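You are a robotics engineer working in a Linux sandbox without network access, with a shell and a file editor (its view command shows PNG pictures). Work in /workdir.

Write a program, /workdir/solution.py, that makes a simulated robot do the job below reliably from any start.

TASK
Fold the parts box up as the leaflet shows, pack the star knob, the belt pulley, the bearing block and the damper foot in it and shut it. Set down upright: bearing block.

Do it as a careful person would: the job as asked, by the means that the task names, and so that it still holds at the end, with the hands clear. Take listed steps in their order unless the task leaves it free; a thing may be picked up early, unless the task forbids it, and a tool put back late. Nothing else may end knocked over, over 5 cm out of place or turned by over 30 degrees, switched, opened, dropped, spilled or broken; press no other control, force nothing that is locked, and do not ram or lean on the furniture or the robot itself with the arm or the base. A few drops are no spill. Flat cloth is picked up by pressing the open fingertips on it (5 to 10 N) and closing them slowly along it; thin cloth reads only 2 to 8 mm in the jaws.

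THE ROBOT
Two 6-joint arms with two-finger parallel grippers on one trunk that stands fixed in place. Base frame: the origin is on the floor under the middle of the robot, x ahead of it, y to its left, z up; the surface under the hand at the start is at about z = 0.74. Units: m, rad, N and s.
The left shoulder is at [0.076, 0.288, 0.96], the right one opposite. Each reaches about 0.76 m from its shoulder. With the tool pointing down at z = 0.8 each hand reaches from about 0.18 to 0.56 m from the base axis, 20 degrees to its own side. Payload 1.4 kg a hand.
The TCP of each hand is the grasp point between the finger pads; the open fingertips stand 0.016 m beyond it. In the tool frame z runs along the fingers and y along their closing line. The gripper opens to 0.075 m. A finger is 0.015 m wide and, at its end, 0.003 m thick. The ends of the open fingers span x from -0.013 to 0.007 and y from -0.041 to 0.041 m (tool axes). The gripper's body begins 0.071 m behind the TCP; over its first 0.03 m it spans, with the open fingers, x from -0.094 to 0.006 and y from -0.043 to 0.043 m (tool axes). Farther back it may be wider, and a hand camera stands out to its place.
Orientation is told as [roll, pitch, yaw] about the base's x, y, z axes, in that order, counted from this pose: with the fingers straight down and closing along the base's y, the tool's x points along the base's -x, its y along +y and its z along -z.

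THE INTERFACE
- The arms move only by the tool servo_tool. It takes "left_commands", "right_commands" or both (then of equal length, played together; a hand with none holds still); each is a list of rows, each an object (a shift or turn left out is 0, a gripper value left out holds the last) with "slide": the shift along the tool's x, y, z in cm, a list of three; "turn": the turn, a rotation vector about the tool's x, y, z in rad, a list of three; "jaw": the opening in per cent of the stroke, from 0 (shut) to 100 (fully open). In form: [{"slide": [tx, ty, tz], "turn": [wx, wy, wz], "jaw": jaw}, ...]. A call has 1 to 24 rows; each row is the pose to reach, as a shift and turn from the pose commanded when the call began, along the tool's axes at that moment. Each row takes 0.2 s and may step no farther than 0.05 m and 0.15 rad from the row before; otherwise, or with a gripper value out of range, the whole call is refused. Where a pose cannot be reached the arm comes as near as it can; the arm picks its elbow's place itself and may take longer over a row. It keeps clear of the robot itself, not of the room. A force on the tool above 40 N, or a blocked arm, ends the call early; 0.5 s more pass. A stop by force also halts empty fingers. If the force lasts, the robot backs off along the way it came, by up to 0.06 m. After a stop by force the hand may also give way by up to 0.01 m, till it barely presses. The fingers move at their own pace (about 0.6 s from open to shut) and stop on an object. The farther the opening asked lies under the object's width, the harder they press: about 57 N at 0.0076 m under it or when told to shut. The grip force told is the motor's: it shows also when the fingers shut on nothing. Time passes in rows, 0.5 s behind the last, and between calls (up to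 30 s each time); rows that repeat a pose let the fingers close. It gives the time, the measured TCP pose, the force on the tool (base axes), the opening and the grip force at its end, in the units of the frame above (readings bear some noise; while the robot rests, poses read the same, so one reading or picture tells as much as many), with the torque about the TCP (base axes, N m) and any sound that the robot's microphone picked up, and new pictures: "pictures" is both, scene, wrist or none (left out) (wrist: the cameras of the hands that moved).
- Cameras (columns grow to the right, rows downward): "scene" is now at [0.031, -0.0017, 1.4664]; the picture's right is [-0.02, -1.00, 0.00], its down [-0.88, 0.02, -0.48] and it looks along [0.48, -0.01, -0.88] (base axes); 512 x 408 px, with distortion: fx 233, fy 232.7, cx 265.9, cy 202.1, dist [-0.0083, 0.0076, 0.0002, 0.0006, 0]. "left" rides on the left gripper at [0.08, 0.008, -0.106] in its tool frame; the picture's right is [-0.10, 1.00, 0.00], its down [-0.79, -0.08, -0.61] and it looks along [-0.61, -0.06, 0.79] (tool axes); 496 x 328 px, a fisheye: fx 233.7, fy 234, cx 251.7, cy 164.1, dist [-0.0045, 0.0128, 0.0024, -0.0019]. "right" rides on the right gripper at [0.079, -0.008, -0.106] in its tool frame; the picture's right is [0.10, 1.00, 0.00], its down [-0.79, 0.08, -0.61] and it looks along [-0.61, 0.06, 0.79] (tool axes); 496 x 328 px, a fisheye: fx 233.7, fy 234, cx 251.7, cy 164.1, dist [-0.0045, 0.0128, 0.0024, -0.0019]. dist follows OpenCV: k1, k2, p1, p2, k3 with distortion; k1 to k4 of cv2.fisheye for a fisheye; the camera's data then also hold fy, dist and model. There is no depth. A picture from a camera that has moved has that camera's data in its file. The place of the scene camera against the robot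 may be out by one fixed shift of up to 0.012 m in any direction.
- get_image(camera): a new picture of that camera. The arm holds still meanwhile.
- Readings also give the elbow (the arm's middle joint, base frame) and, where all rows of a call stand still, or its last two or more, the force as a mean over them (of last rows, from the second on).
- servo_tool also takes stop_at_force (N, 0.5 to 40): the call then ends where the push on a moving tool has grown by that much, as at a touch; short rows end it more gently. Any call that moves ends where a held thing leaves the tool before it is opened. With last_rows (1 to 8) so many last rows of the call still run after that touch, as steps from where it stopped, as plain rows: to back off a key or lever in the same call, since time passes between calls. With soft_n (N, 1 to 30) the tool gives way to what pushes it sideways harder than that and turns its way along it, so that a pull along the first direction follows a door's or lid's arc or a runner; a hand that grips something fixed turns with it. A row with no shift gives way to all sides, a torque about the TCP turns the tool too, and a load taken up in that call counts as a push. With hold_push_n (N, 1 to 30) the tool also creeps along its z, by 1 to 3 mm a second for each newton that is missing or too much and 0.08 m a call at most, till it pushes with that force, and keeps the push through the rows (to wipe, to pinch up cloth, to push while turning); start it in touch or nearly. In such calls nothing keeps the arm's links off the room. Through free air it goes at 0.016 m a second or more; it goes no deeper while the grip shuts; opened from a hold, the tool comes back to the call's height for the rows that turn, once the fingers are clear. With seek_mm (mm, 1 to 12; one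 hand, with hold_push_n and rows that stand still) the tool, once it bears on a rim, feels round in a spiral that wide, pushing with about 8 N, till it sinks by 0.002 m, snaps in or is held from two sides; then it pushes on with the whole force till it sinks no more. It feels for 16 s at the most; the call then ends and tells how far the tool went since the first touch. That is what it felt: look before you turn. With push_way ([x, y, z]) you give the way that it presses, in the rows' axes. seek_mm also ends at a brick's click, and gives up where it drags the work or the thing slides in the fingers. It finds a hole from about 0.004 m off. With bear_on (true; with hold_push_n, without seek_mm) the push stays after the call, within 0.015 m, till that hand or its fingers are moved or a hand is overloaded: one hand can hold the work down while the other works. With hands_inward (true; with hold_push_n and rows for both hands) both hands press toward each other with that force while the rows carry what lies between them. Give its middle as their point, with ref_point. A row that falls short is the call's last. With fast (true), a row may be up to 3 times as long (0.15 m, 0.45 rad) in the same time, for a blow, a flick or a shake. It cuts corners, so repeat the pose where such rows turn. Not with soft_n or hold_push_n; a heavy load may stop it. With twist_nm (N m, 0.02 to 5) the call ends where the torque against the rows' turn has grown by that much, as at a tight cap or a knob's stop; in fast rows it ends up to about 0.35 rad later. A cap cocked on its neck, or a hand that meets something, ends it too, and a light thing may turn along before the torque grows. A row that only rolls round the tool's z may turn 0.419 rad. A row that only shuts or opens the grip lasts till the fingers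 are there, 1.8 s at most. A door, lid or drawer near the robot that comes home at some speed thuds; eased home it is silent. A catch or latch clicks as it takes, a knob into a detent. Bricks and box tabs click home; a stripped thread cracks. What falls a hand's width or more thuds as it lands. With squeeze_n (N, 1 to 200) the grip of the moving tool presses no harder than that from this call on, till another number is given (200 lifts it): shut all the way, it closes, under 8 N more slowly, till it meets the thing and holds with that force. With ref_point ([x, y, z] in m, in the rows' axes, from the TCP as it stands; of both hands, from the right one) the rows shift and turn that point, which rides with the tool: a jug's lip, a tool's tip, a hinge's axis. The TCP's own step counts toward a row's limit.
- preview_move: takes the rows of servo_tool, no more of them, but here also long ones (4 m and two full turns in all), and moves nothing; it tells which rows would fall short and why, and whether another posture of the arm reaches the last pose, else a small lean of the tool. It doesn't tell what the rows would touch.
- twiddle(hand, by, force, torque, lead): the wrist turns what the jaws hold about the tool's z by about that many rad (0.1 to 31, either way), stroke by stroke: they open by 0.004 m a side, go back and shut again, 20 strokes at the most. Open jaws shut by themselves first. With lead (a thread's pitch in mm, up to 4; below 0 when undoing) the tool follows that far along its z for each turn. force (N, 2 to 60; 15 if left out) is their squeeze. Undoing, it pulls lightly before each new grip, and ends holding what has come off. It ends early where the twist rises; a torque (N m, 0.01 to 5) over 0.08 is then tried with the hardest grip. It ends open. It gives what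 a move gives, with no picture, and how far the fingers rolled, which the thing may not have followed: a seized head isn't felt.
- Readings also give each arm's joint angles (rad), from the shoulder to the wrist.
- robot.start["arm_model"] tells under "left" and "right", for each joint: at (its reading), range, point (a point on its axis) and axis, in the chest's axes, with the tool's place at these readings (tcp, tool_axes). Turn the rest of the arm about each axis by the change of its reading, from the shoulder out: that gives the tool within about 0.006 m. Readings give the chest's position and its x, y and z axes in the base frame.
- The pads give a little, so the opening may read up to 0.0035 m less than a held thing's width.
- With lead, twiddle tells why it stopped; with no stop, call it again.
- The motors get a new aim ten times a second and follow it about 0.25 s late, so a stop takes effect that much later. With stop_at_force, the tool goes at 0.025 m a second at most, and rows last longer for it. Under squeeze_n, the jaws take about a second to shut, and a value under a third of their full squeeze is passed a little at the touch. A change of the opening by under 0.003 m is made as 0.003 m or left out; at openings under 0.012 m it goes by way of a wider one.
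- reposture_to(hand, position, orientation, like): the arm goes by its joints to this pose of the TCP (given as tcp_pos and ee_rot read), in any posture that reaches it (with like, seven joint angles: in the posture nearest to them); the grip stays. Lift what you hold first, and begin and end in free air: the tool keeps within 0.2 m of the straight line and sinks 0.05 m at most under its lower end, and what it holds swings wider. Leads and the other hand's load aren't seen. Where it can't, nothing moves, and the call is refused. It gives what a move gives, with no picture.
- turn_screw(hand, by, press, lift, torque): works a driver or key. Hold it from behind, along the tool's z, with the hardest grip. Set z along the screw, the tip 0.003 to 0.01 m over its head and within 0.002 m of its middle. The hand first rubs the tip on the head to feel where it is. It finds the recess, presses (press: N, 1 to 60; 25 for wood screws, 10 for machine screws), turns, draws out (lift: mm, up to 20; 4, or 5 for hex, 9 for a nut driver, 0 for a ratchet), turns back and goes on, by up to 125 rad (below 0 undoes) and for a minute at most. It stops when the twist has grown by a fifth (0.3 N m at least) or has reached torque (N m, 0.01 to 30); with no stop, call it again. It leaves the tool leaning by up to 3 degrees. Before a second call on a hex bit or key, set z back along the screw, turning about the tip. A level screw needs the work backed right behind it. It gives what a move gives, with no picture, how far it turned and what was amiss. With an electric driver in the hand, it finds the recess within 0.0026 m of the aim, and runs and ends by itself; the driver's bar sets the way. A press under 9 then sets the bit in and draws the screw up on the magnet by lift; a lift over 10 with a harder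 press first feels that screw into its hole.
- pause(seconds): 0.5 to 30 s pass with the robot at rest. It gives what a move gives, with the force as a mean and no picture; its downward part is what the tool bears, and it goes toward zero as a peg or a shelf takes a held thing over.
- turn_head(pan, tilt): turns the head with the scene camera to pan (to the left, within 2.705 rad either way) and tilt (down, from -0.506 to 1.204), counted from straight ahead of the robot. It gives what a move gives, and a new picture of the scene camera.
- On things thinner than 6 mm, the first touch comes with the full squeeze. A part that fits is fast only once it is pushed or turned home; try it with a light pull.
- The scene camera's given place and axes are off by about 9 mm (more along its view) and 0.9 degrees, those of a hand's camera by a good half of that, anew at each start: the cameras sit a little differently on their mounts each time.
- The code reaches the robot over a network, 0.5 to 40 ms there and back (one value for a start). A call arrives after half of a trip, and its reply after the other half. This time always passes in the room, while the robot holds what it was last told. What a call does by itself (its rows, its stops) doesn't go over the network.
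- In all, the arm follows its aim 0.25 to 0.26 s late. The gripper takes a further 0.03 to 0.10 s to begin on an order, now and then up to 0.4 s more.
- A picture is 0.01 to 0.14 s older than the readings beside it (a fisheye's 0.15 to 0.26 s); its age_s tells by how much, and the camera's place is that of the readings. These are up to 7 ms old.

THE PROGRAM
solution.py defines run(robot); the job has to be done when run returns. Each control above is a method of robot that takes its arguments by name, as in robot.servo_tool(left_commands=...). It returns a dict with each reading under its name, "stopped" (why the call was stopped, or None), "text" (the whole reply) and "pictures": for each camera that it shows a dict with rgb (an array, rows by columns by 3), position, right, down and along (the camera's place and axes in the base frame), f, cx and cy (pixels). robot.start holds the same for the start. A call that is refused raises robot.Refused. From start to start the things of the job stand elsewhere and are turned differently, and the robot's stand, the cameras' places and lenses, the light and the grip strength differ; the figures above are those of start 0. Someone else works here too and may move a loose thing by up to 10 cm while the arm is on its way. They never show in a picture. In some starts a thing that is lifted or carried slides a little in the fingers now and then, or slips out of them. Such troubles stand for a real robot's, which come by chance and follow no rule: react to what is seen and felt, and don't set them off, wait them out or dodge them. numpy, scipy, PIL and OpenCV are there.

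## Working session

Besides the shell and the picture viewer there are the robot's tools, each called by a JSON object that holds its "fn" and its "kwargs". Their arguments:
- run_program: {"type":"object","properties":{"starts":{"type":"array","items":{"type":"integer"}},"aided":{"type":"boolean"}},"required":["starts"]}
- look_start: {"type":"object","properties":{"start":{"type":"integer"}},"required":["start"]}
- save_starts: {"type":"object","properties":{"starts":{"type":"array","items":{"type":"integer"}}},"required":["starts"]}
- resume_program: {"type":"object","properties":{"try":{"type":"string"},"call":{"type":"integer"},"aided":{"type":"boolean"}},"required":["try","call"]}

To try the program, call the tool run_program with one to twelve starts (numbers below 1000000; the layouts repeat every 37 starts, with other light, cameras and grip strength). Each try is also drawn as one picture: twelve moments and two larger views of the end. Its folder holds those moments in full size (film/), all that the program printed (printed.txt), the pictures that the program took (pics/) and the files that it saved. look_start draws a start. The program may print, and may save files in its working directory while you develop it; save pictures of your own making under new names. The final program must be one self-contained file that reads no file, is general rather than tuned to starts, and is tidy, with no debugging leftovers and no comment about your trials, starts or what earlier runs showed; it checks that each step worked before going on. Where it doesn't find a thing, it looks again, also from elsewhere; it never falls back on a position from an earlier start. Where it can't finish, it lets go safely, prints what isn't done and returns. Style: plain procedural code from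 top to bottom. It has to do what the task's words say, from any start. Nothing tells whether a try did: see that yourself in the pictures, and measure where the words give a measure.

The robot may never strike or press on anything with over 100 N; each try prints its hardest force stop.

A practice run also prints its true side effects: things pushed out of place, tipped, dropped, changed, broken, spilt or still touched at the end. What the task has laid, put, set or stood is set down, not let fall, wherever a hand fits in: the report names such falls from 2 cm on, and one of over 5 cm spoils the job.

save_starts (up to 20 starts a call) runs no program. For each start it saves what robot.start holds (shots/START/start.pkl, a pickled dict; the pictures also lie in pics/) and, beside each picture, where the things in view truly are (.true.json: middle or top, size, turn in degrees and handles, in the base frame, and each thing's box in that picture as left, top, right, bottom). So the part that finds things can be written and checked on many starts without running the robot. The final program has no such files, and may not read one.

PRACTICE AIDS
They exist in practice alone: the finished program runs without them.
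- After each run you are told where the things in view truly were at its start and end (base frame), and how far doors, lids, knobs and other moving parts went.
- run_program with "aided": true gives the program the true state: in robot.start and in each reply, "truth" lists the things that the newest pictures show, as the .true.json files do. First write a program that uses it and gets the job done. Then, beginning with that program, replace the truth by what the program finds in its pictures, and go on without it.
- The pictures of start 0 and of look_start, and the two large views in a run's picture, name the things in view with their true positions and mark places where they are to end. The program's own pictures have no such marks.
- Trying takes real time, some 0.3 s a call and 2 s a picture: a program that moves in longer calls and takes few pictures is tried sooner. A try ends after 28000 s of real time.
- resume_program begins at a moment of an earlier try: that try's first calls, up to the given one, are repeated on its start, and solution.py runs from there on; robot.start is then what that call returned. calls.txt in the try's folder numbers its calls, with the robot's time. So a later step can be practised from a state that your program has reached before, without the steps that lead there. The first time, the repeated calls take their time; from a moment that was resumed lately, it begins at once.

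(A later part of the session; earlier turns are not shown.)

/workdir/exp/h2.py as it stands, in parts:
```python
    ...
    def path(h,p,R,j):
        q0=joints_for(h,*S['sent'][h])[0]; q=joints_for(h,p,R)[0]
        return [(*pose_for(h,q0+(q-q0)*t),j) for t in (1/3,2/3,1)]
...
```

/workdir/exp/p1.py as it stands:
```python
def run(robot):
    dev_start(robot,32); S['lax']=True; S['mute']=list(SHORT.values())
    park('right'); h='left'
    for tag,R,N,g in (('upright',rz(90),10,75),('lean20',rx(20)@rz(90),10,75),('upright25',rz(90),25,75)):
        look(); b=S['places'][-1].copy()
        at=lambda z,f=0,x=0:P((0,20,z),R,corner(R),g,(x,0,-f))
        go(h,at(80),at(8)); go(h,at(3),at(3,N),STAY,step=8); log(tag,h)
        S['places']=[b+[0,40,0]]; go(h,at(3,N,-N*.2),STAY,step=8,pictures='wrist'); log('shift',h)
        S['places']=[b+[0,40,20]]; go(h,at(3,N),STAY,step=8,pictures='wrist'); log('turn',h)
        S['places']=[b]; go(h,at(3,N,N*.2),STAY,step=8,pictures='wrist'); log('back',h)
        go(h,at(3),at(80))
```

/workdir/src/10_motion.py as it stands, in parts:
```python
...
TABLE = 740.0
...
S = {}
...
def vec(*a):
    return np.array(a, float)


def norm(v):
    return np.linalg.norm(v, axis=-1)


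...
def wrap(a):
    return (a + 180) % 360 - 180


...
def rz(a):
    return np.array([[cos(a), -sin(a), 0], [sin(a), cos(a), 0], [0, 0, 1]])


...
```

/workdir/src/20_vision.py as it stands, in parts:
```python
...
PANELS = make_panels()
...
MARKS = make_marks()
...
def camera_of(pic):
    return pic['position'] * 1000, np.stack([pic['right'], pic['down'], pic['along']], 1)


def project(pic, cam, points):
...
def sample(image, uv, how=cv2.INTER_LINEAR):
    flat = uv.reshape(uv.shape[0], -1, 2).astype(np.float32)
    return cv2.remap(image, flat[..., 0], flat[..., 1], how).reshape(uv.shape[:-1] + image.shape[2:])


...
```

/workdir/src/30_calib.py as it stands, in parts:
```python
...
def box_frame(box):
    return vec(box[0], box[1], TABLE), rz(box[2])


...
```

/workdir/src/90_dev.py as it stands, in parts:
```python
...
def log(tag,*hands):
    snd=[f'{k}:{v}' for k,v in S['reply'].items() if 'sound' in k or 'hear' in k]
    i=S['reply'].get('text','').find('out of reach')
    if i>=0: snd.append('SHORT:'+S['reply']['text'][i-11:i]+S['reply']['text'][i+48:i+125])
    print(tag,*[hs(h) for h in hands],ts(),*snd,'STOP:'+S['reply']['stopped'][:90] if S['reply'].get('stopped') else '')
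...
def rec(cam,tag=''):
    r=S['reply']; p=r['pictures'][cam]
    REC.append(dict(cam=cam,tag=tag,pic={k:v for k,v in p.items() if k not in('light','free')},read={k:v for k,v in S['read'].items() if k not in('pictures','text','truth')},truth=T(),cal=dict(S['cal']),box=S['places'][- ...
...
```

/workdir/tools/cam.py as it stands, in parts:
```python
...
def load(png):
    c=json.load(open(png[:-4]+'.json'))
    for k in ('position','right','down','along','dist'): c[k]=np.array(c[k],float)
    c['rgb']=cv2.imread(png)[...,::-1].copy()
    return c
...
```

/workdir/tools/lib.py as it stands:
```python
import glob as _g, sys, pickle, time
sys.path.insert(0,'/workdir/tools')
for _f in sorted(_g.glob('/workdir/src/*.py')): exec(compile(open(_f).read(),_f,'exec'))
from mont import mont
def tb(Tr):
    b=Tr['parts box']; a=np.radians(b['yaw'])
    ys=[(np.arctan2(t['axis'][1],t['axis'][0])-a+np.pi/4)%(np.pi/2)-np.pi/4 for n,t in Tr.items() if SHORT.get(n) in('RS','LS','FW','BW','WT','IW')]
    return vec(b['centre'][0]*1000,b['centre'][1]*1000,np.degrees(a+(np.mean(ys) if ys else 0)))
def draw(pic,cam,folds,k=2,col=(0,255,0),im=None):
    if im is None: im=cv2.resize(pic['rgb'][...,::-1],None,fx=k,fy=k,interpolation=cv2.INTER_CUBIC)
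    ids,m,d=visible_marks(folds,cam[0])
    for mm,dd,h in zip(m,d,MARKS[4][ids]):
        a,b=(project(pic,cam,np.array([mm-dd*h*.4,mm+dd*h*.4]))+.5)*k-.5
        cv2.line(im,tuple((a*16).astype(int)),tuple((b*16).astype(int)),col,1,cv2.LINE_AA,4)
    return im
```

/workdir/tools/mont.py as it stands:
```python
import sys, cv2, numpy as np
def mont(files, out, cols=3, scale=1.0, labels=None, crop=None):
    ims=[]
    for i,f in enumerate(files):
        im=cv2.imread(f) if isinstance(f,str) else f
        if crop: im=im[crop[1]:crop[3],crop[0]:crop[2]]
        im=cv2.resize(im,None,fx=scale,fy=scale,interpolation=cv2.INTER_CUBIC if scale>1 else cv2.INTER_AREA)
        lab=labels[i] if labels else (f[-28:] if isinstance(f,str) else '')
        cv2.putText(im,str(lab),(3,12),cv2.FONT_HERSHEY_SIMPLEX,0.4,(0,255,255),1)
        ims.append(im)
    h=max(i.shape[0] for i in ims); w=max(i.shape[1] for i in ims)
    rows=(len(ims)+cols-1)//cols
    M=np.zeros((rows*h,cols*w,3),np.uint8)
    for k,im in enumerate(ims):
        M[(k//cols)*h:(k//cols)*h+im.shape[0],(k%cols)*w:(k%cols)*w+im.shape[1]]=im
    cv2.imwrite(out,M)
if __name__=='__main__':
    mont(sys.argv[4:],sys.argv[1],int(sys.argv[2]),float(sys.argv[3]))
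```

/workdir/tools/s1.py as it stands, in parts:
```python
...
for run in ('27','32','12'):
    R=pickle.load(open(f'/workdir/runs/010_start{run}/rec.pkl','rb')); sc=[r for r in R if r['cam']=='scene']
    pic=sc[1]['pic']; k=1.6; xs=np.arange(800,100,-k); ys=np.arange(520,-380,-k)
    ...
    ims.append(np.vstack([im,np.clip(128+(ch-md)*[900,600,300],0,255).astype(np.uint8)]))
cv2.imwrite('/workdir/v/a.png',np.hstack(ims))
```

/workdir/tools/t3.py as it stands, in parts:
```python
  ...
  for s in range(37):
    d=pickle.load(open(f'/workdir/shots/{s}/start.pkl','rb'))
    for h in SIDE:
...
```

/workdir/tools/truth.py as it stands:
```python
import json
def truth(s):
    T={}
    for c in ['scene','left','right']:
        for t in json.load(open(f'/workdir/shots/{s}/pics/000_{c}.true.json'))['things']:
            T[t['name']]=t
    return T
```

{"fn": "run_program", "kwargs": {"starts": [32], "aided": true}}

```text
start 32: the program ran to its end; ended at 35 s after 24 calls; force stops 0; side effects: none; picture: runs/071_start32/film.png
truly, at the start (base frame, m): parts box middle [0.428, 0.115, 0.741], turned -88.0 degrees; star knob middle [0.292, -0.097, 0.756], turned -109.0 degrees; parts box inside top [0.43, 0.115, 0.743], turned -88.0 degrees; belt pulley middle [0.269, -0.165, 0.755], turned -109.0 degrees; bearing block middle [0.385, -0.129, 0.758], turned -19.0 degrees; damper foot middle [0.362, -0.197, 0.756], turned -109.0 degrees; order tray middle [0.328, -0.147, 0.747], turned -109.0 degrees; parts box wall top middle [0.31, 0.111, 0.741], turned to -0.0 degrees (shut 90.0, open 0.0); parts box front wall middle [0.335, 0.112, 0.741], turned to -0.0 degrees (shut 90.0, open 0.0); parts box inner wall middle [0.285, 0.111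, 0.741], turned to 0.0 degrees (shut 90.0, open 0.0); parts box right front ear middle [0.336, 0.004, 0.741], turned to -0.0 degrees (shut 90.0, open 0.0); parts box left front ear middle [0.33, 0.22, 0.741], turned to -0.0 degrees (shut 90.0, open 0.0); parts box right side middle [0.431, 0.007, 0.741], turned to 0.0 degrees (shut 90.0, open 0.0); parts box left side middle [0.425, 0.223, 0.741], turned to 0.0 degrees (shut 90.0, open 0.0); parts box back wall middle [0.521, 0.117, 0.741], turned to -0.0 degrees (shut 90.0, open 0.0); parts box right back ear middle [0.523, 0.009, 0.741], turned to 0.0 degrees (shut 90.0, open 0.0)
truly, at the end (base frame, m): parts box middle [0.401, 0.116, 0.742], turned -92.0 degrees; star knob middle [0.292, -0.097, 0.756], turned -109.0 degrees; parts box inside top [0.403, 0.116, 0.743], turned -92.0 degrees; belt pulley middle [0.269, -0.165, 0.755], turned -109.0 degrees; bearing block middle [0.385, -0.129, 0.758], turned -19.0 degrees; damper foot middle [0.362, -0.197, 0.756], turned -109.0 degrees; parts box back wall middle [0.495, 0.113, 0.742], turned to -0.0 degrees (shut 90.0, open 0.0); parts box right side middle [0.397, 0.008, 0.742], turned to 0.1 degrees (shut 90.0, open 0.0); parts box left side middle [0.405, 0.224, 0.742], turned to 0.1 degrees (shut 90.0, open 0.0); parts box front wall middle [0.308, 0.12, 0.742], turned to 0.1 degrees (shut 90.0, open 0.0); parts box right back ear middle [0.49, 0.005, 0.742], turned to 0.1 degrees (shut 90.0, open 0.0); parts box left back ear middle [0.498, 0.221, 0.742], turned to 0.2 degrees (shut 90.0, open 0.0); parts box wall top middle [0.283, 0.121, 0.742], turned to 0.0 degrees (shut 90.0, open 0.0); parts box lid middle [0.583, 0.109, 0.742], turned to -0.0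 degrees (shut 90.0, open 0.0); parts box right front ear middle [0.302, 0.012, 0.742], turned to 0.0 degrees (shut 90.0, open 0.0); parts box left front ear middle [0.31, 0.228, 0.742], turned to 0.0 degrees (shut 90.0, open 0.0)
truly, parts that move: parts box wall top turns from 90 (shut) to 0 (open) degrees: -0 at the start, -0 to -0 on the way, 0 at the end; parts box front wall turns from 90 (shut) to 0 (open) degrees: -0 at the start, -0 to 0.1 on the way, 0.1 at the end; parts box inner wall turns from 90 (shut) to 0 (open) degrees: 0 at the start, 0 to 0 on the way, 0 at the end; parts box right front ear turns from 90 (shut) to 0 (open) degrees: -0 at the start, -0 to -0 on the way, 0 at the end; parts box left front ear turns from 90 (shut) to 0 (open) degrees: -0 at the start, -0 to -0 on the way, 0 at the end; parts box right side turns from 90 (shut) to 0 (open) degrees: 0 at the start, 0 to 0.1 on the way, 0.1 at the end; parts box left side turns from 90 (shut) to 0 (open) degrees: 0 at the start, 0 to 0.1 on the way, 0.1 at the end; parts box back wall turns from 90 (shut) to 0 (open) degrees: -0 at the start, -0 to 0.1 on the way, -0 at the end
upright l e[-1.  -1.1 -2. ] F[-1  0 11] g75 [428 115 -88]  
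shift l e[ 3.2  1.1 -0.9] F[5 3 9] g75 [427 144 -89]  
turn l e[10.   9.3 -0.1] F[ 5  2 10] g75 [427 144 -89]  
back l e[-2.4  6.6 -0.8] F[-5 -1 11] g75 [419 116 -90]  
lean20 l e[-1.2 -1.6 -2.4] F[-1 -3 13] g75 [417 114 -90]  
shift l e[ 5.8  1.4 -1.1] F[3 2 7] g75 [419 141 -91]  
turn l e[ 3.7  5.4 -1.9] F[0 2 5] g75 [413 148 -91]  
back l e[-2.8  3.7 -1.2] F[-4  0  8] g75 [405 115 -91]  
upright25 l e[-1.  -1.7 -3.5] F[ 0  0 25] g75 [404 113 -91]  
shift l e[12.2  2.  -2.3] F[10  0 24] g74 [407 133 -91]  
turn l e[21.1  7.  -1.1] F[ 7  2 22] g74 [407 133 -91]  
back l e[-3.3  8.2 -2.7] F[-11   3  25] g74 [405 121 -92]
```

```bash
cd /workdir
cat > src/40_survey.py <<'EOF'


# ---------------------------------------------------------------- the table from above

CELL = 3.0
MAP_X, MAP_Y = np.meshgrid(np.arange(120, 860, CELL), np.arange(-420, 660, CELL), indexing='ij')


def outline_points(step):
    """Points along the outlines of all panels of the flat blank."""
    sides = [(a, b) for _, _, _, o in PANELS.values() for a, b in zip(np.array(o), np.roll(o, -1, 0))]
    return np.vstack([np.linspace(a, b, int(norm(b - a) / step) + 1, endpoint=False) for a, b in sides])


def colours(rgb):
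    """Redness, yellowness and brightness, all as logarithms."""
    r, g, b = np.moveaxis(np.log(rgb.astype(np.float32) + 3), -1, 0)
    return r - g, g - b, (r + g + b) / 3


def disc(size):
    return cv2.getStructuringElement(cv2.MORPH_ELLIPSE, (size, size))


def table_map(pic):
    """The scene picture laid onto the table: its colours, and where they are those of wood or card."""
    top = sample(cv2.GaussianBlur(pic['rgb'].astype(np.float32), (0, 0), 0.6),
                 project(pic, camera_of(pic), np.stack([MAP_X, MAP_Y, 0 * MAP_X + TABLE], -1)))
    red, yellow, light = colours(top)
    middle = (abs(MAP_X - 520) < 170) & (abs(MAP_Y - 100) < 150)
    red, yellow, light = [c - np.median(c[middle]) for c in (red, yellow, light)]
    wood = (abs(red) < 0.11) & (abs(yellow) < 0.2) & (light > -0.6)
    return red, yellow, light, cv2.morphologyEx(wood.astype(np.uint8), cv2.MORPH_OPEN, disc(3))


def find_table_edge(light):
    """The x of the table's near edge, or of where the robot's plate hides it."""
    profile = np.median(light[:, (MAP_Y[0] > -200) & (MAP_Y[0] < 450)], axis=1)
    rise = profile[3:] - profile[:-3]
    steep = np.nonzero((rise > 0.2) & (MAP_X[3:, 0] < 400))[0]
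    return MAP_X[steep[-1] + 1, 0] if len(steep) else 190.0


def find_blank(red, yellow, light, wood):
    """Match the flat blank's outline (card is yellower than wood) and creases. Gives its place and the match's lead."""
    inner = cv2.erode(wood, disc(5)).astype(np.float32)
    tint = (yellow - 1.5 * red) * inner
    tint = np.clip(tint - cv2.GaussianBlur(tint, (0, 0), 25) / (cv2.GaussianBlur(inner, (0, 0), 25) + 1e-3), -0.05, 0.05) * inner
    soft = cv2.GaussianBlur(light, (0, 0), 0.8)
    layers = np.dstack([tint, soft, inner])
    cell = lambda points: np.round((np.array(points)[..., 1::-1] + [195, 159]) / CELL * 16).astype(np.int32)
    shape, lines = np.zeros((107, 170), np.float32), np.zeros((2, 107, 170), np.float32)
    for _, _, _, outline in PANELS.values():
        cv2.fillPoly(shape, [cell(outline)], 1, shift=4)
    for _, kind, middle, way, half in zip(*MARKS):
        if kind != 'edge':
            cv2.line(lines[int(abs(way[1]) > 0.5)], *[tuple(cell(middle + way * half * s).tolist()) for s in (1, -1)], 1, 1, shift=4)
    rim = cv2.GaussianBlur(shape, (0, 0), 1) - cv2.GaussianBlur(shape, (0, 0), 6)
    lines = [cv2.GaussianBlur(t, (0, 0), 0.9) for t in lines]
    X, Y = np.meshgrid(np.arange(-480, 480, CELL), np.arange(-510, 630, CELL), indexing='ij')
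    found = []
    for yaw in np.arange(-180, 180, 2.5):
        spots = np.stack([X, Y], -1) @ rz(yaw)[:2, :2].T + [400, 170]
        t, s, ok = cv2.split(sample(layers, (spots - [MAP_X[0, 0], MAP_Y[0, 0]])[..., ::-1] / CELL))
        ridges = [cv2.blur(cv2.Sobel(s, cv2.CV_32F, 2 - 2 * i, 2 * i) * (ok > 0.99), (1 + 6 * i, 7 - 6 * i)) for i in (0, 1)]
        score = cv2.matchTemplate(t, rim, cv2.TM_CCORR)
        score += 0.5 * sum(cv2.matchTemplate(np.clip(r, -0.06, 0.06), line, cv2.TM_CCORR) for r, line in zip(ridges, lines))
        i, j = np.unravel_index(score.argmax(), score.shape)
        found.append((score.max(), vec(*spots[i + 53, j + 65], yaw)))
    score, place = max(found, key=lambda f: f[0])
    return place, score / max(s for s, p in found if abs(wrap(p[2] - place[2])) > 20)


def find_tray(red, yellow, light, wood):
    """The corners of the grey tray, the patch of its size that is neither wood nor bright."""
    grey = ((wood == 0) & (MAP_X > S['edge'] - 50) & (light < 0.05) & (yellow < -0.15) & (light > -1.0)).astype(np.uint8)
    grey = cv2.morphologyEx(cv2.morphologyEx(grey, cv2.MORPH_OPEN, disc(3)), cv2.MORPH_CLOSE, disc(5))
    best = None
    for contour in cv2.findContours(grey, cv2.RETR_EXTERNAL, cv2.CHAIN_APPROX_SIMPLE)[0]:
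        rectangle = cv2.minAreaRect(contour)
        miss = norm(np.sort(rectangle[1]) * CELL - [150, 200])
        if miss < 50 and (best is None or miss < best[0]):
            best = miss, cv2.boxPoints(rectangle)[:, ::-1] * CELL + [MAP_X[0, 0], MAP_Y[0, 0]]
    return None if best is None else best[1]
EOF
cat > tools/s2.py <<'EOF'
from lib import *
from truth import truth
ims=[]
def one(tag,pic,Tr):
    t0=time.time(); m=table_map(pic); S['edge']=find_table_edge(m[2]); pl,lead=find_blank(*m); tr=find_tray(*m); b=tb(Tr)
    d=pl-b; d[2]=wrap(d[2]); print(tag,d,'%.2f'%lead,S['edge'],None if tr is None else round(tr[:,1].max()),'%.1fs'%(time.time()-t0),end=' | ')
    im=sample(pic['rgb'],project(pic,camera_of(pic),np.stack([MAP_X,MAP_Y,0*MAP_X+740],-1)))[...,::-1].copy(); im[m[3]==0]//=2
    px=lambda p:((p[...,:2]-[MAP_X[0,0],MAP_Y[0,0]])/CELL)[...,::-1].astype(np.int32)
    c,B=box_frame(pl)
    for n,(_,_,_,o) in PANELS.items(): cv2.polylines(im,[px(np.c_[o,np.zeros(len(o))]@B.T+c)],True,(0,0,255),1)
    if tr is not None: cv2.polylines(im,[px(tr)],True,(0,255,0),1)
    im[int((S['edge']-120)/3)]=(255,0,0); im=im[::-1,::-1].copy(); cv2.putText(im,str(tag),(3,14),0,.5,(0,255,255),2); ims.append(im)
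for run in ('27','32','12'):
    R=pickle.load(open(f'/workdir/runs/010_start{run}/rec.pkl','rb')); sc=[r for r in R if r['cam']=='scene']
    for r in sc[1:3]: one(run,r['pic'],R[0]['truth'])
for s in (1,2,5,9,10,22,26,28,30):
    one(s,pickle.load(open(f'/workdir/shots/{s}/start.pkl','rb'))['pictures']['scene'],truth(s))
cv2.imwrite('/workdir/v/a.png',np.vstack([np.hstack(ims[i*5:i*5+5]) for i in range(3)]))
EOF
cd tools && python s2.py
```

```text
27 [ 7.7 12.6 -0.1] 1.72 216.0 -144 1.5s | 27 [10.9  9.9 -0.1] 1.65 219.0 -147 1.4s | 32 [13.2  5.7  0.8] 1.49 198.0 -42 1.5s | 32 [13.1  8.7  0.8] 1.55 192.0 -40 1.5s | 12 [ 15.3 -11.2  -1.2] 1.55 267.0 -128 1.3s | 12 [  9.3 -10.4  -1.2] 1.64 264.0 -126 1.5s | 1 [-0.8 -1.9  1.4] 1.38 207.0 -97 1.3s | 2 [-12.4   1.8   0.7] 1.90 174.0 None 1.3s | 5 [-1.7  3.7  0.6] 1.76 189.0 94 1.5s | 9 [14.2  3.5 -0.3] 1.68 273.0 48 1.3s | 10 [  3.2 -11.3  -1.1] 1.51 195.0 651 1.5s | 22 [-1.   1.3 -1.6] 1.79 192.0 None 1.3s | 26 [16.6 13.5 -1. ] 1.57 270.0 108 1.5s | 28 [30.2 12.5 -0.4] 1.72 336.0 46 1.6s | 30 [-18.   10.   -1.1] 1.46 192.0 111 1.4s | 
```

View /workdir/v/a.png

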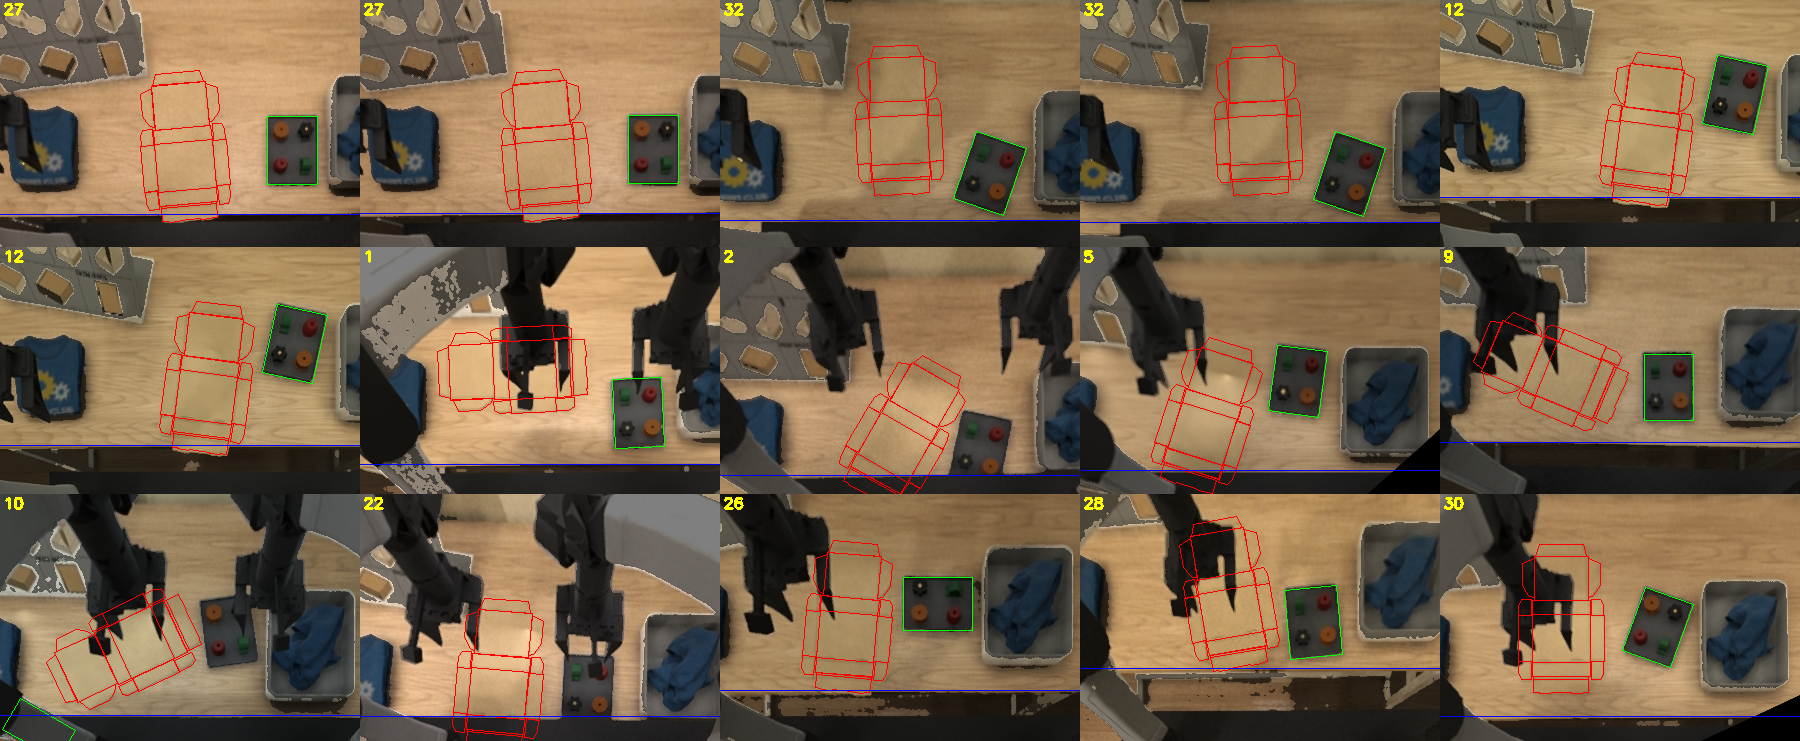

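```bash
cd /workdir && mkdir -p old && cp -r src old/src_v1 && python - <<'EOF'
s=open('src/40_survey.py').read()
s=s[:s.index('def find_tray')]+'''def find_things(wood):
    """Signed distance (mm) from whatever stands on the table, and how far left the things to the right of the box come."""
    things = cv2.morphologyEx(((wood == 0) & (MAP_X > S['edge'] + 12)).astype(np.uint8), cv2.MORPH_OPEN, disc(5))
    things = cv2.morphologyEx(things, cv2.MORPH_CLOSE, disc(9))
    count, labels, sizes, _ = cv2.connectedComponentsWithStats(things)
    reach = -150.0
    for i in range(1, count):
        own = labels == i
        near = own & (MAP_X < 700)
        if sizes[i, cv2.CC_STAT_AREA] < 120:
            things[own] = 0
        elif near.any() and np.median(MAP_Y[near]) < S['places'][-1][1] - 80:
            reach = max(reach, MAP_Y[near].max())
    free, inside = [cv2.distanceTransform(m, cv2.DIST_L2, 5) for m in (1 - things, things)]
    return (free - inside) * CELL, reach


def plan_path(start, goal):
    """Places on the way of the flat blank from start to goal that keep it on the table and clear of other things."""
    turned = wrap(goal[2] - start[2])
    yaws = start[2] + turned * np.linspace(0, 1, int(max(abs(turned) / 8, norm(goal[:2] - start[:2]) / 25, 2)) + 1)
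    grid = np.stack(np.meshgrid(np.arange(250, 511, 10.0), np.arange(0, 351, 10.0)), -1).reshape(-1, 2)
    outline, apart = outline_points(30), norm(grid[:, None] - grid) ** 2
    cost, steps = norm(grid - start[:2]) ** 2, []
    for yaw in yaws[1:-1]:
        cells = (grid[:, None] + outline @ rz(yaw)[:2, :2].T - [MAP_X[0, 0], MAP_Y[0, 0]]) / CELL
        clear = sample(S['clear'] - 15, cells[..., ::-1]).min(1)
        cost = cost + 20 * np.minimum(clear, 0) ** 2 + 20 * np.minimum(grid[:, 0] - S['edge'] - 70, 0) ** 2
        steps.append((cost[:, None] + apart).argmin(0))
        cost = (cost[:, None] + apart).min(0)
    path, cell = [goal], norm(grid - goal[:2]).argmin()
    for yaw, step in zip(yaws[-2:0:-1], steps[::-1]):
        cell = step[cell]
        path.insert(0, vec(*grid[cell], yaw))
    path[-1] = vec(*goal[:2], yaws[-1])
    return [start] + path
'''
open('src/40_survey.py','w').write(s)
EOF
cat > tools/s2.py <<'EOF'
from lib import *
from truth import truth
ims=[]
def one(tag,pic,Tr,show):
    t0=time.time(); m=table_map(pic); S['edge']=find_table_edge(m[2]); pl,lead=find_blank(*m); b=tb(Tr); S['places']=[pl]
    S['clear'],ym=find_things(m[3])
    d=pl-b; d[2]=wrap(d[2]); print(tag,np.round(d).astype(int),'%.2f'%lead,int(S['edge']),int(ym),end=' | ')
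    if not show: return
    im=sample(pic['rgb'],project(pic,camera_of(pic),np.stack([MAP_X,MAP_Y,0*MAP_X+740],-1)))[...,::-1].copy(); im[S['clear']<0]//=2
    px=lambda p:((p[...,:2]-[MAP_X[0,0],MAP_Y[0,0]])/CELL)[...,::-1].astype(np.int32)
    for p in plan_path(pl,vec(425,max(ym+160,70),-90)):
        c,B=box_frame(p); cv2.polylines(im,[px(np.c_[cv2.convexHull(outline_points(30).astype(np.float32))[:,0],np.zeros(len(cv2.convexHull(outline_points(30).astype(np.float32))))]@B.T+c)],True,(0,0,255),1)
    im[int((S['edge']-120)/3)]=(255,0,0); im=im[::-1,::-1].copy(); cv2.putText(im,str(tag),(3,14),0,.5,(0,255,255),2); ims.append(im)
for run in ('27','32','12'):
    R=pickle.load(open(f'/workdir/runs/010_start{run}/rec.pkl','rb')); sc=[r for r in R if r['cam']=='scene']
    one(run,sc[1]['pic'],R[0]['truth'],1)
for s in range(37):
    one(s,pickle.load(open(f'/workdir/shots/{s}/start.pkl','rb'))['pictures']['scene'],truth(s),0)
cv2.imwrite('/workdir/v/a.png',np.hstack(ims))
EOF
cd tools && python s2.py
```

```text
27 [ 8 13  0] 1.72 216 -144 | 32 [13  6  1] 1.49 198 -48 | 12 [ 15 -11  -1] 1.55 267 -132 | 0 [ 8  1 -1] 1.64 270 -90 | 1 [-1 -2  1] 1.38 207 -99 | 2 [-12   2   1] 1.90 174 -36 | 3 [19  4 -1] 1.19 213 -117 | 4 [ 0 -4 -1] 1.47 195 -66 | 5 [-2  4  1] 1.76 189 90 | 6 [-1 14  1] 1.40 267 36 | 7 [ 9  2 -1] 1.53 201 -6 | 8 [-4  2  1] 1.40 192 0 | 9 [14  3  0] 1.68 273 48 | 10 [  3 -11  -1] 1.51 195 54 | 11 [18 15 -1] 1.64 225 60 | 12 [  6 -10  -1] 1.47 261 -132 | 13 [ 3 15 -2] 1.51 213 -39 | 14 [-5 10  0] 1.50 207 -54 | 15 [-5  1  1] 1.40 261 -18 | 16 [191  86 130] 1.11 177 657 | 17 [-1  8  0] 1.35 192 210 | 18 [17 -3  1] 1.57 210 30 | 19 [ 1 -8  1] 1.52 264 -72 | 20 [ 7 -6  0] 1.50 261 33 | 21 [  9 -16   1] 1.68 198 -18 | 22 [-1  1 -2] 1.79 192 105 | 23 [11  6 -2] 1.73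 276 -120 | 24 [1 6 0] 1.58 213 -27 | 25 [ 0 -1 -1] 1.53 183 -63 | 26 [17 13 -1] 1.57 270 108 | 27 [11 13  0] 1.56 219 -150 | 28 [30 12  0] 1.72 336 39 | 29 [-17  -8  -1] 1.54 174 39 | 30 [-18  10  -1] 1.46 192 105 | 31 [14  6  1] 1.62 204 132 | 32 [13  9  1] 1.31 195 -45 | 33 [-3  0  0] 1.50 261 -39 | 34 [34  8  0] 1.58 225 -36 | 35 [2 7 0] 1.45 186 -42 | 36 [9 1 0] 1.61 270 -75 | 
```

```bash
cd /workdir; ls; ls src exp tools; wc -l src/*.py exp/*.py
```

```text
__pycache__
exp
old
pics
runs
shots
solution.py
src
start0
tools
v
exp:
e1.py
e2.py
e3.py
e4.py
e5.py
e6.py
f1.py
f2.py
g0.py
g1.py
g2.py
g3.py
g4.py
h1.py
h2.py
k0.py
k1.py
k2.py
k3.py
k4.py
k5.py
k6.py
m1.py
m2.py
m3.py
m4.py
m5.py
n1.py
n2.py
p1.py

src:
10_motion.py
20_vision.py
30_calib.py
40_survey.py
90_dev.py

tools:
al0.py
b.sh
cam.py
cl0.py
cl1.py
d1.py
d2.py
d3.py
d4.py
d5.py
d6.py
d7.py
d8.py
d9.py
design.py
kin.py
lay2.py
layouts.py
lib.py
mont.py
plot.py
s1.py
s2.py
show.py
t1.py
t2.py
t3.py
t4.py
t5.py
t6.py
truth.py
  226 src/10_motion.py
  246 src/20_vision.py
  103 src/30_calib.py
  109 src/40_survey.py
   88 src/90_dev.py
   23 exp/e1.py
   16 exp/e2.py
   22 exp/e3.py
   16 exp/e4.py
   14 exp/e5.py
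   19 exp/e6.py
   20 exp/f1.py
   25 exp/f2.py
   38 exp/g0.py
   26 exp/g1.py
   31 exp/g2.py
   29 exp/g3.py
    9 exp/g4.py
   14 exp/h1.py
   31 exp/h2.py
   19 exp/k0.py
    8 exp/k1.py
   30 exp/k2.py
   25 exp/k3.py
   31 exp/k4.py
   50 exp/k5.py
   26 exp/k6.py
   52 exp/m1.py
    8 exp/m2.py
   19 exp/m3.py
   31 exp/m4.py
   36 exp/m5.py
   18 exp/n1.py
   13 exp/n2.py
   11 exp/p1.py
 1482 total
```

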